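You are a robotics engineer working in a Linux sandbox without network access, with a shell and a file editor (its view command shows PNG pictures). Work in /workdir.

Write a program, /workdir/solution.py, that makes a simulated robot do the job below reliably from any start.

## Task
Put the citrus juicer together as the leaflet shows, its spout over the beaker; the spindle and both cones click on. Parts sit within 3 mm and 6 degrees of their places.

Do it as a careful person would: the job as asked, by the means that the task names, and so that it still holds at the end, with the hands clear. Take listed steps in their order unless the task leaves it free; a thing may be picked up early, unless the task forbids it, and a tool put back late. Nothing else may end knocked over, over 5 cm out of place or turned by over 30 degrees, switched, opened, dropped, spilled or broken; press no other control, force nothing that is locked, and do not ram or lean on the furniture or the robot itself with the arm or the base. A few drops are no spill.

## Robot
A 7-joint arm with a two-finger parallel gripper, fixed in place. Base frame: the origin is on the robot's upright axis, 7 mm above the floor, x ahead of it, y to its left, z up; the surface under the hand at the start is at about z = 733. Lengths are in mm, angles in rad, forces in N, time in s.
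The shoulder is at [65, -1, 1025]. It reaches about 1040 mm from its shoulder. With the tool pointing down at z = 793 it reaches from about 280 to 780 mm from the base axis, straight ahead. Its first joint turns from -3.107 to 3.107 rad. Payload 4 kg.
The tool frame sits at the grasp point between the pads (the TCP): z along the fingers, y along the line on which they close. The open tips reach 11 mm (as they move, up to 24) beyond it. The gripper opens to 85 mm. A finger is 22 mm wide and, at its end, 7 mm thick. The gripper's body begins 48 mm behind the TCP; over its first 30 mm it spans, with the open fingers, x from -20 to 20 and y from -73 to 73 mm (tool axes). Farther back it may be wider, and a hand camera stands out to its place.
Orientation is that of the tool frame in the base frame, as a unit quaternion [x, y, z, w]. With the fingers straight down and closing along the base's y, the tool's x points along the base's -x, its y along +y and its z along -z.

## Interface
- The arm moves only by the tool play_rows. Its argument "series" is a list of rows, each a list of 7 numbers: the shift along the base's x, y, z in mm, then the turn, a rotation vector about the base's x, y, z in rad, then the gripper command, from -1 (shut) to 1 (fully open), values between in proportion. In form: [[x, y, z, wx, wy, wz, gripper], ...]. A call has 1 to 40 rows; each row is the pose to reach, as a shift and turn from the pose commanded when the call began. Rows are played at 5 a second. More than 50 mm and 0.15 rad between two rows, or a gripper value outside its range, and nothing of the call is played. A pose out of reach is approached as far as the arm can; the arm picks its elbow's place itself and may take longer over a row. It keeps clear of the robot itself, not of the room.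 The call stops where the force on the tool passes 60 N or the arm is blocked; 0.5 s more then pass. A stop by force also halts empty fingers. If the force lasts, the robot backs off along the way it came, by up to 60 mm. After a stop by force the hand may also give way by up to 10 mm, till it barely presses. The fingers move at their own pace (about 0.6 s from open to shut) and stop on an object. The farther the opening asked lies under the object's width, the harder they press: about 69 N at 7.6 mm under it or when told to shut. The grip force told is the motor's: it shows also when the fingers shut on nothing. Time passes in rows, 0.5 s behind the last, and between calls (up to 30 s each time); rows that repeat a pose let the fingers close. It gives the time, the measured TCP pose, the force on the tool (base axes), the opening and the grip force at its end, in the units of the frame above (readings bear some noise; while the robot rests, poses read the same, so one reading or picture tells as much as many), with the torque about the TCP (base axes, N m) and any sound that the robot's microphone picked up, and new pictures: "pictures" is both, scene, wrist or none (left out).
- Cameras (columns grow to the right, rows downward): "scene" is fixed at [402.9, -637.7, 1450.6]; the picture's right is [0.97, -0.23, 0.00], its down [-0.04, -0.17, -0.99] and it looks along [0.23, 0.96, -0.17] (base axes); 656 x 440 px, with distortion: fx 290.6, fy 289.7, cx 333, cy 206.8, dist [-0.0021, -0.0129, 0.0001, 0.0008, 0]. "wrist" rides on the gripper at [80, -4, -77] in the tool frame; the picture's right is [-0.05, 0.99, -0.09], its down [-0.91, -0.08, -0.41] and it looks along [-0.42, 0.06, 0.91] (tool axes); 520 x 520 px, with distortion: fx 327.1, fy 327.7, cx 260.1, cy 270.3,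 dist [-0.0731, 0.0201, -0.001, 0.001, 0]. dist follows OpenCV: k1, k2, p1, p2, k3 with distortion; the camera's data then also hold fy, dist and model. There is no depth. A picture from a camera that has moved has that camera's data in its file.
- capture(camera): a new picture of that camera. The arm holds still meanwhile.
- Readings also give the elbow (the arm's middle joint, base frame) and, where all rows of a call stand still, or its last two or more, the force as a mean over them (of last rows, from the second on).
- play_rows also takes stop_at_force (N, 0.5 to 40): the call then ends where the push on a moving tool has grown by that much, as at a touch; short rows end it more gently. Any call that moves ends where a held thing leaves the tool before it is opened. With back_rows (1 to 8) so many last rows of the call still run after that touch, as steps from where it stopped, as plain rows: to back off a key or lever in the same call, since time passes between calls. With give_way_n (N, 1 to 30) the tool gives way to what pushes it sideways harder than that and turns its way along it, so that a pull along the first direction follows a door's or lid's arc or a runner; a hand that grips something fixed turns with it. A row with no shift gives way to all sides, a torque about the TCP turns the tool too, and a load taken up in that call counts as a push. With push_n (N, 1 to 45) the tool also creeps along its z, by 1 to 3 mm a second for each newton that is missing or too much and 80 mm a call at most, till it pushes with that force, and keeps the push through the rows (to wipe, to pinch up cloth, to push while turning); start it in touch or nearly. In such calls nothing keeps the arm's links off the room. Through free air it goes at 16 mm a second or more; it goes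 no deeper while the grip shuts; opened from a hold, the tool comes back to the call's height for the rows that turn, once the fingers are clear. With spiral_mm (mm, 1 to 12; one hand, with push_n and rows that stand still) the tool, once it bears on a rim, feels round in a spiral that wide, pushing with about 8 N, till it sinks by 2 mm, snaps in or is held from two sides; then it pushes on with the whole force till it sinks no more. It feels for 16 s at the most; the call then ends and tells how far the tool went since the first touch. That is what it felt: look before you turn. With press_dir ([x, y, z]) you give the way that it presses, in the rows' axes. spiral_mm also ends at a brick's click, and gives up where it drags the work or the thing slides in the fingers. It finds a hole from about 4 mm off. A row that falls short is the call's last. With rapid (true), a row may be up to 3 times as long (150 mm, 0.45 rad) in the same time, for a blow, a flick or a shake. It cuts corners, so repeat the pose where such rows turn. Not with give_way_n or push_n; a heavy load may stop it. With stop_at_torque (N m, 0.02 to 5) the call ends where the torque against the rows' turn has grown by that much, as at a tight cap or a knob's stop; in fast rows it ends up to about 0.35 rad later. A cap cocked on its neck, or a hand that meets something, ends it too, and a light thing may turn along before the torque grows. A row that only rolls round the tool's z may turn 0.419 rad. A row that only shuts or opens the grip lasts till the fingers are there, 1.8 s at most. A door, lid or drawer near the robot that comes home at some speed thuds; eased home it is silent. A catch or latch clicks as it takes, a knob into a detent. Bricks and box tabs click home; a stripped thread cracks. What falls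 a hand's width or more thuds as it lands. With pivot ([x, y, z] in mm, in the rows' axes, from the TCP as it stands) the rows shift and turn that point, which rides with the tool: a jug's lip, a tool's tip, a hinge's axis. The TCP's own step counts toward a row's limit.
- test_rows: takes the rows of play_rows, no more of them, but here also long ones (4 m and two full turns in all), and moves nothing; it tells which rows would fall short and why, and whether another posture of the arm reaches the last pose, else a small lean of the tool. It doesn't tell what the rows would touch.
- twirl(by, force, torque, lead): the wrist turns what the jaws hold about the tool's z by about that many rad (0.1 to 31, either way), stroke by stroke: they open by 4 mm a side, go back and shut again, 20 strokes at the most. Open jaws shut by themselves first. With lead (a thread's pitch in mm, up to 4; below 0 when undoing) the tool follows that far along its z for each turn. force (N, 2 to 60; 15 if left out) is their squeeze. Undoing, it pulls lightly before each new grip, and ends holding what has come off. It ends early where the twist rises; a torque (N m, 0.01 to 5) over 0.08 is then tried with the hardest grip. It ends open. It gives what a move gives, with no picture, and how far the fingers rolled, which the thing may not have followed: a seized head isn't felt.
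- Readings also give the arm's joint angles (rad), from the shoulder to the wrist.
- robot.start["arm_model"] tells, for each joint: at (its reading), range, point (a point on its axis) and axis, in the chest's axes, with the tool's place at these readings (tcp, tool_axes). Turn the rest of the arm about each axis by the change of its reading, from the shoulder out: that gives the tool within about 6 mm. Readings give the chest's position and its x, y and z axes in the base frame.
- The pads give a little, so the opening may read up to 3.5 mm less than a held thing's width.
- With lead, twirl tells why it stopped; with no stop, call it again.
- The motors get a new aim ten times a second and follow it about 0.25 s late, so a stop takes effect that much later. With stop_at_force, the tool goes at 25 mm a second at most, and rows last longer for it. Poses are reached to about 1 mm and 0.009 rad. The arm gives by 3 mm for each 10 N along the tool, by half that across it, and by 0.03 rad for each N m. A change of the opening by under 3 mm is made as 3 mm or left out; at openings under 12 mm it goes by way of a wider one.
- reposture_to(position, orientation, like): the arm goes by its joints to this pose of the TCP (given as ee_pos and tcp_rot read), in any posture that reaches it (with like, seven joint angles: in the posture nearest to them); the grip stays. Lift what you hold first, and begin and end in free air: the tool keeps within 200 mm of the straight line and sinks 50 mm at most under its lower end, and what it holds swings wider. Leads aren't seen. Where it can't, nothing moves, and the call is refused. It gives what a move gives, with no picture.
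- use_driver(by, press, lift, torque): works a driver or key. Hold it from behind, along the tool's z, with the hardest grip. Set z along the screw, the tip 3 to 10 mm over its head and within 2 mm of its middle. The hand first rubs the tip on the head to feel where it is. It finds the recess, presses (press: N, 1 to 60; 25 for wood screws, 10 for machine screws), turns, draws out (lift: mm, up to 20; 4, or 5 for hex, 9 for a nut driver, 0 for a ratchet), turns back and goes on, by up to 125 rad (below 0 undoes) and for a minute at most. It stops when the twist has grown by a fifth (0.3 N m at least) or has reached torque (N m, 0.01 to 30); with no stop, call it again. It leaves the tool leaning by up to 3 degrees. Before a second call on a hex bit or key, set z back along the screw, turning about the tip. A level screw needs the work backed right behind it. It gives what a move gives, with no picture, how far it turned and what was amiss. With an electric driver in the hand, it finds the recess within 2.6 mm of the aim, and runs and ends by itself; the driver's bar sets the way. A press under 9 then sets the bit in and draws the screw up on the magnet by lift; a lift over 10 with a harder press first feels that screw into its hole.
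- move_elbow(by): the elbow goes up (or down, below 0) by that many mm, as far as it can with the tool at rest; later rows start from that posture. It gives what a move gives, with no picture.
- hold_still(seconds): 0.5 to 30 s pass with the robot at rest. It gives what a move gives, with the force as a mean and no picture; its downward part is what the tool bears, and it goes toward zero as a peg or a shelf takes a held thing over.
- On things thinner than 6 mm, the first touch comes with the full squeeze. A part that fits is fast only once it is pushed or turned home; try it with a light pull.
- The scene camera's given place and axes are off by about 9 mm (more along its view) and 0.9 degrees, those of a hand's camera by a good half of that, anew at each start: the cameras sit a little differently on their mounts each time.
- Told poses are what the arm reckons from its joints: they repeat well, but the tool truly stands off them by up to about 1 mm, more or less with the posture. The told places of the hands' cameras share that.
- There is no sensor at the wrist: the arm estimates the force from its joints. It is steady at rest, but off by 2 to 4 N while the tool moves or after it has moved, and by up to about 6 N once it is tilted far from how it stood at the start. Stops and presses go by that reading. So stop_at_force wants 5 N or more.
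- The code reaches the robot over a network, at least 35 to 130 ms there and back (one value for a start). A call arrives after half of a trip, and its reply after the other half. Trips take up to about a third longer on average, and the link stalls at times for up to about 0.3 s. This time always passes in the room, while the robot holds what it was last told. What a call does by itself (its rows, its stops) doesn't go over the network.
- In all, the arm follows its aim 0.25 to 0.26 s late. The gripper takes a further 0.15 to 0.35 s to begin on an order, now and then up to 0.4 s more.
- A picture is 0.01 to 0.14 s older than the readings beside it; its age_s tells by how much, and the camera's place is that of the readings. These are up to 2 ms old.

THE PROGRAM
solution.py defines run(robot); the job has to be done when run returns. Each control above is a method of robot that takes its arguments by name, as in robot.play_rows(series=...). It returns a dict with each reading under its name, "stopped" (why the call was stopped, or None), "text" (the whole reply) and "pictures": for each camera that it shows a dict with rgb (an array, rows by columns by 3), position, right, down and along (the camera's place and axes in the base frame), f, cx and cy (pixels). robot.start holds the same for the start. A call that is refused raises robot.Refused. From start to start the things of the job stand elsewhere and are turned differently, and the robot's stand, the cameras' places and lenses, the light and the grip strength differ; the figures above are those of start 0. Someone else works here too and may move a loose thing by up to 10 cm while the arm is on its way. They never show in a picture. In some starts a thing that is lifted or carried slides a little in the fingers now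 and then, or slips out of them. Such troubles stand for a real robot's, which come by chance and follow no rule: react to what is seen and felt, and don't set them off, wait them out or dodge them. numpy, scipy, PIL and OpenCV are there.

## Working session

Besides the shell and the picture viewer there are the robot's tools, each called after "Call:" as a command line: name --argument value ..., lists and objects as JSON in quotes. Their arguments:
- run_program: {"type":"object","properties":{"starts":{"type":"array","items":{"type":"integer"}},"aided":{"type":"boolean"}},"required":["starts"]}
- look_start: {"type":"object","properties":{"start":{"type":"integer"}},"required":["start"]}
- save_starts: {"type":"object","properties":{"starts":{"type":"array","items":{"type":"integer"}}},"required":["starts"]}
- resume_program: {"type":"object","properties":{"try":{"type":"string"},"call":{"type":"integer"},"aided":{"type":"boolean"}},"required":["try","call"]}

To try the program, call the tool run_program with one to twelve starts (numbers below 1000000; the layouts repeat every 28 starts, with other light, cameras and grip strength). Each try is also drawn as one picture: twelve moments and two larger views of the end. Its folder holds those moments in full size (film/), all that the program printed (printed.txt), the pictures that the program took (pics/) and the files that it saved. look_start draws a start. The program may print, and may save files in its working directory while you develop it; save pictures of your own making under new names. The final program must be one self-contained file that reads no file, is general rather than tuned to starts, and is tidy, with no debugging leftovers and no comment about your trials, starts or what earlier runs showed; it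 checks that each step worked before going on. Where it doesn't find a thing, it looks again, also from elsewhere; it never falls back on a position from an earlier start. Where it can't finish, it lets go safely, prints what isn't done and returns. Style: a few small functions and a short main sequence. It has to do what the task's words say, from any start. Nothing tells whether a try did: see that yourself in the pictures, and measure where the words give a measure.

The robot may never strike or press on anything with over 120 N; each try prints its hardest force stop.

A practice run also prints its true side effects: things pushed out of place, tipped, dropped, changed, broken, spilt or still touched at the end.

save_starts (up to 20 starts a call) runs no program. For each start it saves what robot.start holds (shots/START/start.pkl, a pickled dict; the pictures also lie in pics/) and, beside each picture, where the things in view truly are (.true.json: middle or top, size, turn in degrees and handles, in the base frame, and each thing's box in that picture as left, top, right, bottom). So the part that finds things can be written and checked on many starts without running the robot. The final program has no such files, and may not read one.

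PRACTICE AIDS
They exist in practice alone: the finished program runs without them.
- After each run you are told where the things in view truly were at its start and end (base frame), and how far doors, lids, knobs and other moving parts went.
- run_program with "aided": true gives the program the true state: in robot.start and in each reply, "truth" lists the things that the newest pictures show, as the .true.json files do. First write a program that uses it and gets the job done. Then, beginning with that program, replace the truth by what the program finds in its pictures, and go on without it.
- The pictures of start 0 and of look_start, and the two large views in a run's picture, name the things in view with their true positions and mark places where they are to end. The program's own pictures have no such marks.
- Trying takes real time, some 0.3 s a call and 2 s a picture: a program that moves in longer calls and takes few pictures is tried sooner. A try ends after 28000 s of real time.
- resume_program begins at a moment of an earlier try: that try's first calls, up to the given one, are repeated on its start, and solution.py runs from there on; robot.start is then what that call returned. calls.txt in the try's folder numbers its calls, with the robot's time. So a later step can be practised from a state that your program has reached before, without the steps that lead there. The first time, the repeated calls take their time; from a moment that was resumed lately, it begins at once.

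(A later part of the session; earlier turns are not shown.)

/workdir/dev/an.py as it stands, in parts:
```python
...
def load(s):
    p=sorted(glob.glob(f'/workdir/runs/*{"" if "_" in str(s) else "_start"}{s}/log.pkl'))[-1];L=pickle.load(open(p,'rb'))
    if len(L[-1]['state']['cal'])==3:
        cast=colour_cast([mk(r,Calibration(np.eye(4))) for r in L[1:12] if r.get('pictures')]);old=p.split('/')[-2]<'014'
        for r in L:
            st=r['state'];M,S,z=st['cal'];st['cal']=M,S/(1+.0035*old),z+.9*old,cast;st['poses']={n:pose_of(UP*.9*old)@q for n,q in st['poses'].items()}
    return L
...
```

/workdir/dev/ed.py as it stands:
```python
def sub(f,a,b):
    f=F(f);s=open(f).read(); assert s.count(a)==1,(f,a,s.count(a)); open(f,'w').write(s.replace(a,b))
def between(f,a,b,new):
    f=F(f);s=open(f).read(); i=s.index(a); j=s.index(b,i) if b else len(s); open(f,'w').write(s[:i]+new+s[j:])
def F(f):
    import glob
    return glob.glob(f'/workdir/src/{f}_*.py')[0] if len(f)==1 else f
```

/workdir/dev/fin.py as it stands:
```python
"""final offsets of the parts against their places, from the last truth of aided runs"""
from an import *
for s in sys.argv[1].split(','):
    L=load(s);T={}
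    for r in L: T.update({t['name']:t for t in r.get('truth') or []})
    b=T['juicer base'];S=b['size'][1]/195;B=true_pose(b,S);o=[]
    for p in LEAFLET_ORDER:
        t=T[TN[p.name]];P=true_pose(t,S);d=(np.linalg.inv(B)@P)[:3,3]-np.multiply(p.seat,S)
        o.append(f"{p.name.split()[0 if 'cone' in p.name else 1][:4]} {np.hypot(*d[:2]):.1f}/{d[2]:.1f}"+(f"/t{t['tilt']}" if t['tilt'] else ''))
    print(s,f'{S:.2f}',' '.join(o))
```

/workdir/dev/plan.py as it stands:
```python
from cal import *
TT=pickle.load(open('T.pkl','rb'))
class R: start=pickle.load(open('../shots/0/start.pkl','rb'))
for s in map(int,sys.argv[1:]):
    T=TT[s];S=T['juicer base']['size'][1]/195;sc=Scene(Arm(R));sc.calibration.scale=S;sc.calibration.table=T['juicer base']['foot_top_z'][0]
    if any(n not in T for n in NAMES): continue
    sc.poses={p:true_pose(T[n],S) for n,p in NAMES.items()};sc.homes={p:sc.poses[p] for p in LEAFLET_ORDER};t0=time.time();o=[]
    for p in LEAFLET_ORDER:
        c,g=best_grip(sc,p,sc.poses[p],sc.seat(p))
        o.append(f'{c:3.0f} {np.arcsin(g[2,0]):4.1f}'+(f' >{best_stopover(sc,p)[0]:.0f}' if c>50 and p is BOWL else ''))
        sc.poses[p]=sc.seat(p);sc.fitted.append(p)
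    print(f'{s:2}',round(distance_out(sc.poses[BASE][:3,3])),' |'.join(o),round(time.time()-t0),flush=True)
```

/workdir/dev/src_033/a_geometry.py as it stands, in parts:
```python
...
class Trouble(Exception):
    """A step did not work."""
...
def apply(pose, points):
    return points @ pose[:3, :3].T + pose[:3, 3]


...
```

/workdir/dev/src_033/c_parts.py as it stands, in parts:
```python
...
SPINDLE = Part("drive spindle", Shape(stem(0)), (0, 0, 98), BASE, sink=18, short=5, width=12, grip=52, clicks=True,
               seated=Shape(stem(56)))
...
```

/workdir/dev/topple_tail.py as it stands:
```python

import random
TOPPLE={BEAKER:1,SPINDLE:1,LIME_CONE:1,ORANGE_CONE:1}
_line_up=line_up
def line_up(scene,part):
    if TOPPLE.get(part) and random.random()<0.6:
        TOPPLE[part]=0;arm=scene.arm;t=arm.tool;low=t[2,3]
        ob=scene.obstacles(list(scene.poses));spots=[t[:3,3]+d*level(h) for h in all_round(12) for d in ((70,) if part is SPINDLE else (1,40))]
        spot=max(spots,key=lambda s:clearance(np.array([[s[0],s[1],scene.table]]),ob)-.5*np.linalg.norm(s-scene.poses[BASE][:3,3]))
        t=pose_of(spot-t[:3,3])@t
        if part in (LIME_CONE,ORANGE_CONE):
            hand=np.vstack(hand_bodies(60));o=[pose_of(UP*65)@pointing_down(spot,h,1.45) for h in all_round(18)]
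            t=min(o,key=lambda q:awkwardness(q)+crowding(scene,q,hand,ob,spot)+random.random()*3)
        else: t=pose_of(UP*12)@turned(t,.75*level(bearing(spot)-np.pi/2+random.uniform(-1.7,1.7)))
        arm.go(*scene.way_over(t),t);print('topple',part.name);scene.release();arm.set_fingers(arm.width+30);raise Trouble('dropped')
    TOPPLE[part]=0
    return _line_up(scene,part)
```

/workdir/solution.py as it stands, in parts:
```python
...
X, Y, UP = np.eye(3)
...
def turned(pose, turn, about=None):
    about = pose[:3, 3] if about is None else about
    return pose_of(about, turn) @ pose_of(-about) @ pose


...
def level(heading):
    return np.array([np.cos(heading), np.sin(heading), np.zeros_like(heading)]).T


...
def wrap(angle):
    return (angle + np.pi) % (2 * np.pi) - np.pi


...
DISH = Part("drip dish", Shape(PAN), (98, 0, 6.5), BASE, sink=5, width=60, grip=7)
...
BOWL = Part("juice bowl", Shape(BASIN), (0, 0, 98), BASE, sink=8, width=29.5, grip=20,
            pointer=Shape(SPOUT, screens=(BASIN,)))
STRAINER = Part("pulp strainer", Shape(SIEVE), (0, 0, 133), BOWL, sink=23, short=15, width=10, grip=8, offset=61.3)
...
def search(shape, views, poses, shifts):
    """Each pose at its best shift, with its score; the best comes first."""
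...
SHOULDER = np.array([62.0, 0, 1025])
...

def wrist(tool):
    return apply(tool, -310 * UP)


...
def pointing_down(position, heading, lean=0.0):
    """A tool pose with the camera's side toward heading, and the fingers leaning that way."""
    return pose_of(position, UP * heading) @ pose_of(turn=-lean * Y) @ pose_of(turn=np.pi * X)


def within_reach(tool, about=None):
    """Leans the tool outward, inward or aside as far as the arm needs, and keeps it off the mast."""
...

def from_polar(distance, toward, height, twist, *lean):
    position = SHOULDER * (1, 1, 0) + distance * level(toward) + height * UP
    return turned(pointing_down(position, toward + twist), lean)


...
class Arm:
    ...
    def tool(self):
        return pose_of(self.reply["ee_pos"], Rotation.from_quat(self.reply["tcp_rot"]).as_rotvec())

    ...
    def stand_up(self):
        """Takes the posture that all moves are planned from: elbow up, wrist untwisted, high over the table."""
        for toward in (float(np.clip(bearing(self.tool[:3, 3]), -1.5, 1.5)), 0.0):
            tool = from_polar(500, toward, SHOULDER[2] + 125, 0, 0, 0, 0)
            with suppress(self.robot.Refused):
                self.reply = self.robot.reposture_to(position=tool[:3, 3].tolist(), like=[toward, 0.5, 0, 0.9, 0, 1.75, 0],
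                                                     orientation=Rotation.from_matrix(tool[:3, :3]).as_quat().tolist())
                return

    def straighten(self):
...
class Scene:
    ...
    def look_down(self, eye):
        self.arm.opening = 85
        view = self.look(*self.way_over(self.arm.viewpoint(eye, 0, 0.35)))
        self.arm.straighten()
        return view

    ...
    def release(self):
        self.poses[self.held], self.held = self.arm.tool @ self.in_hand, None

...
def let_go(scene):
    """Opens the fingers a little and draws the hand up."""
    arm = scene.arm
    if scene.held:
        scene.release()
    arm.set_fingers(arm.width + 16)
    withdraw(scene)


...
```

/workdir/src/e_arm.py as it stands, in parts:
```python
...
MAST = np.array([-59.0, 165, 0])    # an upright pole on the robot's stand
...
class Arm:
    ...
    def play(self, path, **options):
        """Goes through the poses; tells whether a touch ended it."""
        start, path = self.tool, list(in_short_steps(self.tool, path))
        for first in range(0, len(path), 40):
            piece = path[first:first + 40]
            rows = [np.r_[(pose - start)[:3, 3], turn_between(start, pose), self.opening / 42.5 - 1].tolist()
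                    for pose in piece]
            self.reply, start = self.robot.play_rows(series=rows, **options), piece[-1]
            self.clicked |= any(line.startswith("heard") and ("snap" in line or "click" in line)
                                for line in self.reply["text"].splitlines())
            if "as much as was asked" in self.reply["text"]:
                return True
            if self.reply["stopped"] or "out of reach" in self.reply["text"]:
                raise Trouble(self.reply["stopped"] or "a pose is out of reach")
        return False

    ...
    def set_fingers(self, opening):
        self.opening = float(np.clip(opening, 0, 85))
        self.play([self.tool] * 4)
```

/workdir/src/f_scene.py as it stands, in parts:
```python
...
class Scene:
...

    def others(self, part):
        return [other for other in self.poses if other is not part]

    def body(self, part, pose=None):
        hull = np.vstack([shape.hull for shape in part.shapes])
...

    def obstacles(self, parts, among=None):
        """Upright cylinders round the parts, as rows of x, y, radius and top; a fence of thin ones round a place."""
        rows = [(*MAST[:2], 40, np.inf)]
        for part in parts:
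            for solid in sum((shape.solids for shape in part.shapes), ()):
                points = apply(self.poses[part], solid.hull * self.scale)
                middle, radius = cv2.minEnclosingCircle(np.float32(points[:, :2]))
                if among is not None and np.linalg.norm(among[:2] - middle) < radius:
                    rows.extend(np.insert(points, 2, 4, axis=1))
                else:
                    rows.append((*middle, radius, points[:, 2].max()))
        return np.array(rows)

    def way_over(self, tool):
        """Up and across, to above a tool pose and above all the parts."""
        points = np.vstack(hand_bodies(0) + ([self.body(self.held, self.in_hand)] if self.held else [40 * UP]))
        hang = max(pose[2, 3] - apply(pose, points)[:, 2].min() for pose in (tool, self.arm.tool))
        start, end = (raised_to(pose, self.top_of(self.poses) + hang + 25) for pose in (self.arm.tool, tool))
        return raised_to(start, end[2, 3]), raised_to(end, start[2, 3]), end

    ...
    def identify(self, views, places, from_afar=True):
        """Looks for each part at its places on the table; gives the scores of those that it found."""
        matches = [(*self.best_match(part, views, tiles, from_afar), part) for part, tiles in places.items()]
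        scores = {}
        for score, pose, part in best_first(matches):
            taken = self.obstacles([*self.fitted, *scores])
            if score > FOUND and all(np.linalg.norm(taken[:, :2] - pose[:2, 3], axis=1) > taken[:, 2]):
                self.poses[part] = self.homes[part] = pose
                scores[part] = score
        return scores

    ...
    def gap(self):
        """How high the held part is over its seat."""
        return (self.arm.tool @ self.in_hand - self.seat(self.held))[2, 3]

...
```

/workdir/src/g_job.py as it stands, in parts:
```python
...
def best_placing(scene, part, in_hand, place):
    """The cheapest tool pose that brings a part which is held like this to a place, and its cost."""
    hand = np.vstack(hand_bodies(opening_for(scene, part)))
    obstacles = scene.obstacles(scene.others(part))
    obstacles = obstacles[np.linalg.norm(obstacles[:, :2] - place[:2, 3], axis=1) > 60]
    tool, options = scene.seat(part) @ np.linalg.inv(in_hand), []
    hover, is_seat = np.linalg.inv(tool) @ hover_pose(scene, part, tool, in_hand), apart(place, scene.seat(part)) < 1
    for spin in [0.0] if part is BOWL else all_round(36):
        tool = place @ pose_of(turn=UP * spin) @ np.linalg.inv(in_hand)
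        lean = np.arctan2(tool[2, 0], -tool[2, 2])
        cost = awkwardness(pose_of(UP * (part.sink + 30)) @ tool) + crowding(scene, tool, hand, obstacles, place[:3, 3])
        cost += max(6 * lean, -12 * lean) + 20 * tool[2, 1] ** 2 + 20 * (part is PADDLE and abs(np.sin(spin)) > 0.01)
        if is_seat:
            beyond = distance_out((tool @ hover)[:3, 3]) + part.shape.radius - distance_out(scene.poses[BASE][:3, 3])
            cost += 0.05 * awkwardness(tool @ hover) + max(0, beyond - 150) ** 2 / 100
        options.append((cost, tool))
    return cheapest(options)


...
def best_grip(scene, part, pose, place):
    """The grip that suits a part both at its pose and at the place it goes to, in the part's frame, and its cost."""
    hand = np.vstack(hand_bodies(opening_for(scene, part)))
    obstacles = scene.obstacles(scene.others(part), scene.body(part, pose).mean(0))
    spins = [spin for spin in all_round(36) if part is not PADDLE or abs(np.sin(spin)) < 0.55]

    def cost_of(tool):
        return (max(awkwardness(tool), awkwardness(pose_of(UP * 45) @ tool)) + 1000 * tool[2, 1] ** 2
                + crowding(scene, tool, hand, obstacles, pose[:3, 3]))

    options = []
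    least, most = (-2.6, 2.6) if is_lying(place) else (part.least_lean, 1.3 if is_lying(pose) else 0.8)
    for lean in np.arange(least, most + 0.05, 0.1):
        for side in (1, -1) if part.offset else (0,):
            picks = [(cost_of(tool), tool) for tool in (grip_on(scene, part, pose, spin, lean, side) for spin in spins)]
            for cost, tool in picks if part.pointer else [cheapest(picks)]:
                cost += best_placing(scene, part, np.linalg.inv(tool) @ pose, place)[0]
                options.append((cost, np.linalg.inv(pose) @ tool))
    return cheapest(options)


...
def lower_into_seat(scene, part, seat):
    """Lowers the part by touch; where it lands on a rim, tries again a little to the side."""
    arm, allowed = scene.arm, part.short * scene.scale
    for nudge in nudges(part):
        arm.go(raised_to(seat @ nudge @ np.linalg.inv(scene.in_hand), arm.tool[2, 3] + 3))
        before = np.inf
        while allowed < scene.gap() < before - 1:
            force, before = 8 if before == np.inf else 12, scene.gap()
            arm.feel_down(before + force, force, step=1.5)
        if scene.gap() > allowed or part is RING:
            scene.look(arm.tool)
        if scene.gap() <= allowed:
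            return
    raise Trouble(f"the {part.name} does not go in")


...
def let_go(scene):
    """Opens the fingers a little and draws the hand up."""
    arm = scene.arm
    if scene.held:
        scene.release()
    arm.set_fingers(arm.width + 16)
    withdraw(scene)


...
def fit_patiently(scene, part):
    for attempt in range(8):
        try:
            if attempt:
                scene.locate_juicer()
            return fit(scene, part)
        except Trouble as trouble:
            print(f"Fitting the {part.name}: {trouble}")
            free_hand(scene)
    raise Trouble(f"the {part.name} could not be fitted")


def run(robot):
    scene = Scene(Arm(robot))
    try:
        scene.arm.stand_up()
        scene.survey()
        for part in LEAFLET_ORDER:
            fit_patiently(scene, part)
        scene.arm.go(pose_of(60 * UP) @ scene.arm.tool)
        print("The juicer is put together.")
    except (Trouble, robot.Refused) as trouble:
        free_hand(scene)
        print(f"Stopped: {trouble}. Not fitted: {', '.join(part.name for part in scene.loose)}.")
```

```bash
cd /workdir/dev && S=186,178,190,200,202,205,211,212; python fin.py $S; python sm.py $S; python audit.py '038*'; python sm.py 190,205,211 'paddle|orange|cover'; python an.py 190 '(nge cone|paddle) .*(look$|feel_down|set_fing)' | cut -c1-190 | grep -v locate_juicer | sed 's/look_round.look_down.look//'
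```

```text
186 1.08 dish 0.7/1.0 beak 1.7/0.6 ring 0.6/-0.0 spin 0.4/-0.0 bowl 1.1/-0.0 stra 1.3/1.1 padd 0.4/-0.5 lime 0.4/-0.7 oran 0.4/0.3 cove 2.2/0.4
178 1.01 dish 0.5/0.5 beak 0.5/0.4 ring 0.5/0.5 spin 0.5/0.5 bowl 0.8/0.5 stra 0.6/1.3 padd 0.5/0.3 lime 0.5/0.2 oran 0.5/0.2 cove 1.9/0.2
190 0.95 dish 0.4/-0.2 beak 0.4/0.0 ring 1.4/0.0 spin 0.6/0.0 bowl 0.6/0.0 stra 1.6/0.8 padd 0.6/0.2 lime 0.6/-1.1 oran 0.6/-0.1 cove 1.4/-0.2
200 1.01 dish 1.5/0.5 beak 2.2/0.4 ring 1.6/0.5 spin 0.2/0.5 bowl 0.8/0.5 stra 1.6/1.3 padd 1.2/0.3 lime 0.2/0.2 oran 0.2/0.2 cove 2.4/0.2
202 1.05 dish 0.7/1.2 beak 0.7/1.0 ring 1.5/-0.0 spin 0.5/-0.0 bowl 0.3/-0.0 stra 0.5/1.2 padd 1.2/-0.2 lime 0.5/0.1 oran 0.5/0.1 cove 0.5/0.2
205 0.99 dish 0.9/0.6 beak 0.9/0.6 ring 1.5/0.0 spin 0.9/0.0 bowl 0.5/0.0 stra 0.9/1.4 padd 0.3/-0.6 lime 0.9/-0.4 oran 0.9/-0.4 cove 1.5/-0.4
211 1.08 dish 0.5/1.0 beak 1.1/0.7 ring 0.3/0.5 spin 0.3/0.5 bowl 0.5/0.5 stra 2.1/1.8 padd 0.3/0.2 lime 0.3/0.1 oran 0.3/0.1 cove 1.8/0.2
212 1.01 dish 1.3/0.5 beak 2.0/0.4 ring 1.4/-0.5 spin 0.2/-0.5 bowl 0.7/-0.5 stra 0.2/0.3 padd 1.1/-0.7 lime 0.2/-0.8 oran 0.2/-0.8 cove 1.1/-0.8
186 dish:0 beaker:0 ring:-1 spindl:1 bowl:0 strain:0 paddle:0 lime:-1 orange:0 cover:0 | thud [] q3 1.056
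178 dish:0 beaker:0 ring:-1 spindl:0 bowl:-1 strain:-1 paddle:0 lime:0 orange:0 cover:0 | thud [] q3 0.799
190 dish:0 beaker:0 ring:-1 spindl:0 bowl:0 strain:-1 paddle:1 lime:4 orange:0 cover:0 | thud [(138, 'rainer')] q3 0.75
200 dish:0 beaker:-1 ring:-2 spindl:0 bowl:0 strain:0 paddle:0 lime:0 orange:0 cover:0 | thud [(70, 'l ring')] q3 1.075
202 dish:0 beaker:0 ring:-2 spindl:0 bowl:0 strain:0 paddle:0 lime:0 orange:0 cover:-1 | thud [(241, ' cover')] q3 1.515
205 dish:0 beaker:0 ring:-1 spindl:2 bowl:0 strain:0 paddle:-1 lime:0 orange:0 cover:0 | thud [] q3 0.648
211 dish:0 beaker:0 ring:-1 spindl:0 bowl:0 strain:0 paddle:0 lime:0 orange:0 cover:0 | thud [] q3 0.731
212 dish:0 beaker:0 ring:-1 spindl:0 bowl:-1 strain:0 paddle:0 lime:0 orange:0 cover:0 | thud [] q3 1.292
038_start178 ['23@122 e bowl line_up', '22@123 e bowl line_up']
038_start186 []
038_start190 []
038_start200 ['11@196 e cone feel_down', '11@197 e cone set_fingers', '14@198 e cone line_up']
038_start202 ['19@26 p dish feel_down', '23@27 p dish set_fingers']
038_start205 []
038_start211 []
038_start212 ['6@215 e cone feel_down', '5@216 e cone set_fingers', '8@217 e cone line_up']
# 190
paddle 1 @168 p0.51 h0.00 k0.00 h0.41 k0.55 gap1.4 c0.55/0.55 xy1.0 z-0.6 t0.1 c0.54/0.54 xy0.9 z-1.0 t0.1 @194 p0.43 h0.42 k0.59 gap0.8 c0.55/0.56 xy1.3 z-1.5 t0.0
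orange 0 @266 p0.00 @277 p0.51 c0.79/0.82 xy0.0 z0.0 t1.1 @290 p0.50 h0.35 k0.48 gap-3.1 c0.77/0.80 xy0.6 z0.6 t0.1
cover 0 @320 p0.59 h0.65 k0.44 gap-0.4 c0.59/0.60 xy2.0 z-0.1 t0.9 @336 p0.47 c0.61/0.62 xy0.8 z-0.1 t0.5
# 205
paddle -1 @165 p0.53 h0.00 k0.00 h0.56 k0.55 gap0.2 c0.57/0.56 xy0.4 z-0.7 t0.1
orange 0 @205 p0.43 h0.40 k0.42 gap1.2 c0.78/0.81 xy0.4 z1.1 t0.3
cover 0 @232 p0.59 h0.56 k0.50 gap0.2 c0.59/0.60 xy1.8 z0.3 t0.6 @248 p0.51 c0.54/0.60 xy9.7 z2.9 t8.4 c0.55/0.61 xy1.8 z1.6 t0.3
# 211
paddle 0 @160 p0.53 h0.38 k0.51 gap0.3 c0.54/0.55 xy0.2 z-1.1 t0.1
orange 0 @210 p0.49 h0.42 k0.43 gap3.1 c0.75/0.75 xy0.2 z0.7 t0.0
cover 0 @242 p0.50 h0.44 k0.45 gap-0.4 c0.56/0.57 xy2.3 z0.2 t0.8
# 190
163 p paddle locate/find_nearby/ [451.8 158.1 980.4] [2 0 -2] w85.2/0 err [0.4 0.3 0.6 0.0 0.0 0.0]
164 p paddle locate/find_nearby/ [361.1 76.6 979.7] [0 1 -3] w85.2/0 err [0.4 0.3 0.6 0.0 0.0 0.0]
165 p paddle locate/find_nearby/ [480.8 48.7 978.9] [0 0 -3] w85.2/0 err [0.2 0.3 0.6 0.0 0.0 0.0]
168 p paddle pick_up/look [479.2 104.9 799.2] [0 -0 -3] w39.3/0 err [0.4 0.2 0.6 0.0 0.0 0.0]
170 p paddle pick_up/feel_down [478.5 104.5 773.3] [0 1 -2] w39.3/0
171 p paddle pick_up/set_fingers [478.5 104.5 773.3] [0 1 -2] w23.7/48
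172 p paddle line_up/look [625.0 273.7 968.3] [-2 -2 -4] w23.7/48 held [0.7 0.1 0.6 0.2 0.0 0.0] 0.00 guide [0.5 1.0 0.1 0.0 0.0 0.0]
173 p paddle line_up/look [625.0 273.7 968.4] [-2 -1 -4] w23.7/48 held [0.7 0.7 1.3 0.9 0.0 0.0] 0.41 guide [1.8 0.9 0.1 0.0 0.0 0.0]
177 p paddle lower_into_seat/feel_down [652.1 317.3 941.5] [-0 -0 -2] w22.8/48 stopped in row 14: touch
178 p paddle lower_into_seat/feel_down [651.6 317.1 907.2] [-0 -2 -0] w22.8/48 stopped in row 30: touch
179 p paddle let_go/set_fingers [651.7 317.2 907.2] [1 -1 -0] w38.7/0
181 p paddle check_seated/find_on_juicer/ [610.8 344.5 1011.5] [1 0 -2] w84.9/0 err [1.9 0.1 2.1 0.1 0.0 0.0]
182 p paddle check_seated/find_on_juicer/ [562.8 273.3 1011.0] [-0 0 -1] w84.9/0 err [1.9 -0.0 2.1 0.1 0.0 0.0]
183 p paddle check_seated/find_on_juicer/ [650.5 272.6 1011.4] [0 -1 -1] w84.9/0 chk 0.55/0.55 [-0.7 -0.7 -0.6] [1.1 0.1 0.1 0.3 0.0 0.0]
184 p paddle free_hand/let_go/set_fingers [650.4 272.6 1011.4] [0 -1 -1] w84.9/0
189 p paddle locate/find_on_juicer/ [610.9 344.6 1011.3] [-1 -1 -3] w84.9/0 err [1.1 0.3 0.1 0.3 0.0 0.0]
190 p paddle locate/find_on_juicer/ [563.0 272.7 1011.6] [-0 -1 -2] w84.9/0 err [1.1 0.2 0.1 0.3 0.0 0.0]
191 p paddle locate/find_on_juicer/ [650.4 273.2 1011.4] [-1 1 -3] w84.9/0 chk 0.54/0.54 [-0.7 -0.5 -1.0] [1.2 -0.1 -0.4 0.5 0.0 0.0]
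194 p paddle pick_up/look [651.4 316.1 931.2] [0 1 -2] w39.3/0 err [0.3 0.5 -0.4 0.5 0.0 0.0]
196 p paddle pick_up/feel_down [650.5 316.5 905.7] [0 -0 -1] w39.3/0
197 p paddle pick_up/set_fingers [650.6 316.5 906.1] [-0 0 -1] w24.0/48
198 p paddle line_up/look [624.7 274.8 969.4] [1 0 -1] w24.0/47 held [0.2 0.6 -0.4 0.6 0.0 0.0] 0.42 guide [2.1 0.8 0.1 0.0 0.0 0.0]
202 p paddle lower_into_seat/feel_down [652.7 316.9 942.2] [-1 0 -2] w22.8/48 stopped in row 12: touch
203 p paddle lower_into_seat/feel_down [652.4 317.0 942.0] [-0 -0 -2] w22.8/48 stopped in row 8: touch
204 p paddle lower_into_seat/look [652.7 317.1 942.4] [-0 0 -2] w22.8/48 held [-0.2 0.9 0.2 0.4 3.0 0.0] 0.48 guide [2.1 0.8 0.1 0.0 0.0 0.0]
206 p paddle lower_into_seat/feel_down [651.6 317.4 942.3] [-0 -2 -0] w22.8/48 stopped in row 7: touch
207 p paddle lower_into_seat/feel_down [651.9 317.6 942.6] [0 -2 -1] w22.8/48 stopped in row 8: touch
208 p paddle lower_into_seat/look [652.0 317.7 942.8] [0 -1 -1] w22.8/48 held [0.8 0.8 0.9 0.2 3.0 0.0] 0.51 guide [2.0 1.0 0.1 0.0 0.0 0.0]
210 p paddle lower_into_seat/feel_down [651.0 315.8 906.4] [0 0 1] w22.8/47 stopped in row 32: touch
211 p paddle let_go/set_fingers [651.3 316.0 906.4] [1 1 0] w38.7/0
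213 p paddle check_seated/find_on_juicer/ [611.2 344.8 1012.3] [-0 1 -0] w85.2/0 err [1.2 0.1 1.5 0.2 0.0 0.0]
214 p paddle check_seated/find_on_juicer/ [563.2 273.7 1010.9] [-0 1 -2] w85.2/0 err [1.2 0.0 1.5 0.2 0.0 0.0]
215 p paddle check_seated/find_on_juicer/ [650.2 273.2 1010.8] [2 -1 -2] w85.2/0 chk 0.55/0.56 [-0.8 -0.9 -1.5] [1.0 -0.0 -0.9 0.2 0.0 0.0]
261 nge cone locate/find_nearby/ [562.1 238.9 999.4] [0 -0 -2] w85.2/0 err [0.6 0.1 0.5 0.0 0.0 0.0]
262 nge cone locate/find_nearby/ [478.6 147.6 997.0] [0 0 -0] w85.2/0 err [0.6 0.1 0.5 0.0 0.0 0.0]
263 nge cone locate/find_nearby/ [601.2 130.2 996.2] [-1 -0 -0] w85.2/0 err [0.6 0.1 0.5 0.0 0.0 0.0]
266 nge cone pick_up/look [593.9 186.3 832.7] [-1 -1 0] w69.3/0 err [2.6 -65.0 0.5 0.0 0.0 0.0]
267 nge cone free_hand/let_go/set_fingers [593.9 186.3 832.7] [-1 -0 -0] w85.2/0
272 nge cone locate/find_nearby/ [561.8 238.4 996.8] [0 0 -0] w85.2/0 err [29.8 -57.9 0.5 0.0 0.0 0.0]
273 nge cone locate/find_nearby/ [479.3 148.7 996.7] [-1 1 -3] w85.2/0 err [24.2 -60.4 0.5 0.0 0.0 0.0]
274 nge cone locate/find_nearby/ [600.7 130.0 996.2] [0 -0 -0] w85.2/0 err [0.4 0.0 0.5 0.0 0.0 0.0]
277 nge cone pick_up/look [592.2 120.2 832.5] [1 -0 -0] w69.3/0 err [0.4 -0.0 0.5 0.0 0.0 0.0]
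279 nge cone pick_up/feel_down [592.7 121.5 784.3] [1 -1 1] w69.3/1 stopped in row 16: touch
280 nge cone free_hand/let_go/set_fingers [591.3 121.7 783.5] [-2 0 -3] w85.2/0
285 nge cone locate/find_nearby/ [565.4 176.4 997.2] [0 -1 0] w85.2/0 err [0.4 0.0 0.5 0.0 0.0 0.0]
286 nge cone locate/find_nearby/ [473.3 96.8 997.1] [2 -0 -1] w85.2/0 err [0.4 0.0 0.5 0.0 0.0 0.0]
287 nge cone locate/find_nearby/ [592.8 65.1 996.5] [1 -0 -1] w85.2/0 chk 0.79/0.82 [0.0 0.0 0.0] [0.9 -0.2 1.5 2.1 0.0 0.0]
290 nge cone pick_up/look [591.7 121.6 832.6] [-0 1 -3] w69.3/0 err [0.4 0.0 0.5 0.0 0.0 0.0]
292 nge cone pick_up/feel_down [591.4 120.5 769.4] [-1 -1 -1] w69.3/0
293 nge cone pick_up/set_fingers [591.4 120.5 769.7] [-1 -1 -0] w54.3/47
294 nge cone line_up/look [606.2 292.0 984.3] [1 1 -2] w54.3/47 held [-0.6 -0.1 -4.0 0.7 2.0 0.0] 0.35 guide [0.4 0.2 1.2 0.0 0.0 0.0]
298 nge cone lower_into_seat/feel_down [651.6 316.5 914.0] [-2 0 6] w54.3/47
299 nge cone let_go/set_fingers [651.3 316.5 914.2] [0 -1 -0] w71.1/0
301 nge cone check_seated/find_on_juicer/ [609.7 343.6 1026.5] [0 2 0] w85.2/0 err [-0.0 -0.3 -4.3 0.2 0.0 0.0]
302 nge cone check_seated/find_on_juicer/ [562.6 273.1 1025.5] [-1 1 -1] w85.2/0 err [-0.1 -0.3 -4.3 0.2 0.0 0.0]
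303 nge cone check_seated/find_on_juicer/ [648.1 271.9 1025.6] [1 1 -1] w85.2/0 chk 0.77/0.80 [0.6 -0.2 0.6] [0.1 0.2 -0.5 0.2 0.0 0.0]
304 nge cone click_home/touch_with_tips/set_fingers [648.1 271.9 1025.6] [1 0 -1] w0.0/39
307 nge cone click_home/touch_with_tips/feel_down [652.5 317.0 972.4] [-1 -0 0] w0.0/38 stopped in row 14: touch
```

```bash
cd /workdir/dev && cp -r ../src src_038 && cat > t_e.py <<'E'
from ed import *
between('f','    def obstacles(self, parts','    def way_over','''    def footprints(self, parts, among=None):
        """Upright cylinders round the parts, as rows of x, y, radius and top; a fence of thin ones round a place."""
        rows = []
        for part in parts:
            for solid in sum((shape.solids for shape in part.shapes), ()):
                points = apply(self.poses[part], solid.hull * self.scale)
                middle, radius = cv2.minEnclosingCircle(np.float32(points[:, :2]))
                if among is not None and np.linalg.norm(among[:2] - middle) < radius:
                    rows.extend(np.insert(points, 2, 4, axis=1))
                else:
                    rows.append((*middle, radius, points[:, 2].max()))
        return np.array(rows)

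    def obstacles(self, part, among=None):
        """The footprints of the mast, the spindle's block and all the other parts."""
        rows = [(*MAST[:2], 40, np.inf)]
        if SPINDLE in self.homes and part is not SPINDLE:
            rows.append((*self.homes[SPINDLE][:2, 3], 28 * self.scale, self.table + 28 * self.scale))
        return np.vstack([rows, self.footprints([other for other in self.poses if other is not part], among)])

''')
sub('f','''    def others(self, part):
        return [other for other in self.poses if other is not part]

''','')
sub('f','taken = self.obstacles(','taken = self.footprints(')
sub('g','''    obstacles = scene.obstacles(scene.others(part))
''','''    obstacles = scene.obstacles(part)
''')
sub('g','scene.obstacles(scene.others(part), scene','scene.obstacles(part, scene')
sub('g','scene.obstacles(scene.others(part))','scene.obstacles(part)')
sub('g','''    """Opens the fingers a little and draws the hand up."""''','''    """Opens the fingers a little if they grip, and draws the hand up."""''')
sub('g','''    arm.set_fingers(arm.width + 16)
''','''    if arm.opening < arm.width - 1.5:
        arm.set_fingers(arm.width + 16)
''')
sub('g','''        if scene.gap() <= allowed:
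            return
''','''        if scene.gap() < -7:
            raise Trouble(f"there is no seat under the {part.name}")
        if scene.gap() <= allowed:
            return
''')
sub('e','''            self.reply, start = self.robot.play_rows(series=rows, **options), piece[-1]
''','''            try:
                self.reply, start = self.robot.play_rows(series=rows, **options), piece[-1]
            except self.robot.Refused as refusal:
                raise Trouble(refusal) from refusal
''')
sub('g','except (Trouble, robot.Refused) as trouble','except Trouble as trouble')
E
python t_e.py; awk 'length>120{print FILENAME":"FNR": "$0}' ../src/*.py; python - <<'E'
import pickle,glob
import numpy as np
L=pickle.load(open('/workdir/runs/038_start190/log.pkl','rb'))
print([t for r in L for t in r.get('truth') or [] if t['name']=='spindle block'][0])
print(sorted({(round((r['kw']['series'][-1][6]+1)*42.5,1),r['gripper_width'],round(r['gripper_force'],-1)) for r in L[1:] if 'series' in r['kw']}))
E
```

```text
../src/c_parts.py:52: RING = Part("seal ring", Shape(SEAL), (0, 0, 98), BASE, sink=18, short=15.3, width=8, grip=4, offset=14.2, least_lean=0.6)
../src/c_parts.py:61: ORANGE_CONE = Part("orange cone", Shape(LARGE_DOME), (0, 0, 155), LIME_CONE, sink=20, short=5, width=58, grip=2, clicks=True)
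../src/e_arm.py:99:         return [within_reach(from_polar(*(start + share * (1 + bow - bow * share) * (end - start)))) for share in shares]
../src/e_arm.py:169:                 self.reply = self.robot.reposture_to(position=tool[:3, 3].tolist(), like=[toward, 0.5, 0, 0.9, 0, 1.75, 0],
../src/f_scene.py:106:         return [self.look_down(from_polar(distance, toward, self.table + 470, 0, 0, 0, 0)[:3, 3]) for toward in bearings]
../src/f_scene.py:287:             poses = [pose] + [slid for _, slid in search(part.shape, [view], poses, UP * np.arange(-12, 4, 0.5)[:, None])[:6]]
../src/g_job.py:98:     spots = [scene.middle(part)] + [home[:3, 3] for other, home in scene.homes.items() if other in (DISH, BOWL, STRAINER)]
{'name': 'spindle block', 'centre': [580.0, 55.0, 760.0], 'size': [48.0, 48.0, 27.0], 'yaw': -93.0, 'tilt': 0, 'foot_top_z': [747.0, 773.0]}
[(0.0, 0.0, 30.0), (0.0, 0.0, 40.0), (0.0, 6.3, 50.0), (0.0, 8.7, 50.0), (0.0, 9.6, 50.0), (0.0, 11.1, 50.0), (0.0, 22.8, 50.0), (0.0, 23.1, 50.0), (0.0, 23.7, 50.0), (0.0, 24.0, 50.0), (0.0, 28.5, 50.0), (0.0, 38.1, 50.0), (0.0, 38.4, 50.0), (0.0, 54.3, 50.0), (0.0, 56.7, 50.0), (16.0, 15.9, 0.0), (21.6, 21.9, 0.0), (22.3, 21.9, 0.0), (23.5, 23.7, 0.0), (24.7, 25.2, 0.0), (25.4, 25.2, 0.0), (27.1, 27.6, 0.0), (36.8, 36.3, 0.0), (36.8, 37.2, 0.0), (38.7, 39.3, 0.0), (38.8, 38.7, 0.0), (39.1, 38.7, 0.0), (39.1, 39.3, 0.0), (42.0, 42.3, 0.0), (44.5, 44.4, 0.0), (45.3, 49.5, 20.0), (53.9, 54.3, 0.0), (54.1, 54.9, 0.0), (65.3, 65.1, 0.0), (65.5, 65.7, 0.0), (69.1, 69.3, 0.0), (70.3, 71.1, 0.0), (71.0, 71.1, 0.0), (72.7, 72.3, 0.0), (85.0, 84.9, 0.0), (85.0, 85.2, 0.0)]
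```

```bash
cd /workdir/dev && cat > t_e.py <<'E'
from ed import *
sub('f','28 * self.scale, self.table + 28','32 * self.scale, self.table + 28')
sub('g','''    if scene.held:
        scene.release()
    if arm.opening < arm.width - 1.5:
        arm.set_fingers(arm.width + 16)
''','''    grips = scene.held or arm.reply["gripper_force"] > 5
    if scene.held:
        scene.release()
    if grips:
        arm.set_fingers(arm.width + 16)
''')
sub('c','offset=14.2, least_lean=0.6)','offset=14.2,\n            least_lean=0.6)')
sub('c','width=58, grip=2, clicks=True)','width=58, grip=2,\n                   clicks=True)')
sub('e','''        return [within_reach(from_polar(*(start + share * (1 + bow - bow * share) * (end - start)))) for share in shares]
''','''        bowed = [share + bow * share * (1 - share) for share in shares]
        return [within_reach(from_polar(*(start + share * (end - start)))) for share in bowed]
''')
between('e','''            tool = from_polar(500, toward''','''                return

''','''            tool = from_polar(500, toward, SHOULDER[2] + 125, 0, 0, 0, 0)
            with suppress(self.robot.Refused):
                self.reply = self.robot.reposture_to(position=tool[:3, 3].tolist(),
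                                                     orientation=Rotation.from_matrix(tool[:3, :3]).as_quat().tolist(),
                                                     like=[toward, 0.5, 0, 0.9, 0, 1.75, 0])
''')
sub('f','''        return [self.look_down(from_polar(distance, toward, self.table + 470, 0, 0, 0, 0)[:3, 3]) for toward in bearings]
''','''        return [self.look_down(point_at(distance, toward, self.table + 470)) for toward in bearings]
''')
sub('e','''def from_polar(distance, toward, height, twist, *lean):
    position = SHOULDER * (1, 1, 0) + distance * level(toward) + height * UP
    return turned(pointing_down(position, toward + twist), lean)
''','''def from_polar(distance, toward, height, twist, *lean):
    return turned(pointing_down(point_at(distance, toward, height), toward + twist), lean)
''')
sub('e','''def wrist(tool):''','''def point_at(distance, toward, height):
    return SHOULDER * (1, 1, 0) + distance * level(toward) + height * UP


def wrist(tool):''')
sub('f','''            poses = [pose] + [slid for _, slid in search(part.shape, [view], poses, UP * np.arange(-12, 4, 0.5)[:, None])[:6]]
''','''            slides = UP * np.arange(-12, 4, 0.5)[:, None]
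            poses = [pose] + [slid for _, slid in search(part.shape, [view], poses, slides)[:6]]
''')
sub('g','''    spots = [scene.middle(part)] + [home[:3, 3] for other, home in scene.homes.items() if other in (DISH, BOWL, STRAINER)]
''','''    spots = [scene.middle(part)]
    spots += [home[:3, 3] for other, home in scene.homes.items() if other in (DISH, BOWL, STRAINER)]
''')
E
python t_e.py; cat > build.sh <<'E'
#!/bin/bash
cd /workdir; cat src/*.py > solution.py
if [ "$1" = final ]; then sed -i '/self\.checked/d;/self\.track_score/d;s/self\.held_score, pose =/_, pose =/' solution.py; else cat dev/wrap.py $2 >> solution.py; fi
python -m py_compile solution.py; rm -rf __pycache__; wc -l solution.py
E
sed -i 's/TOPPLE={.*/TOPPLE={BEAKER:1,LIME_CONE:1}/; s/ and random.random()<0.6/ and random.random()<(0.5 if part is BEAKER else 1)/; s/scene.obstacles(list/scene.footprints(list/' topple_tail.py; ./build.sh dev dev/topple_tail.py; timeout 500 python plan.py 22 18
```

```text
1331 solution.py
22 668   2  0.3 |  1  0.0 |  4  0.6 |  1  0.1 |  1  0.0 |  1  0.1 |  1  0.1 |  5  0.6 |  1  0.2 |  4  0.6 7
18 552  19 -0.2 |  0  0.0 |  4  0.6 |  1  0.1 |  3  0.4 |  1  0.1 |  0  0.0 |  1  0.0 |  0  0.0 |  0  0.0 7
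```

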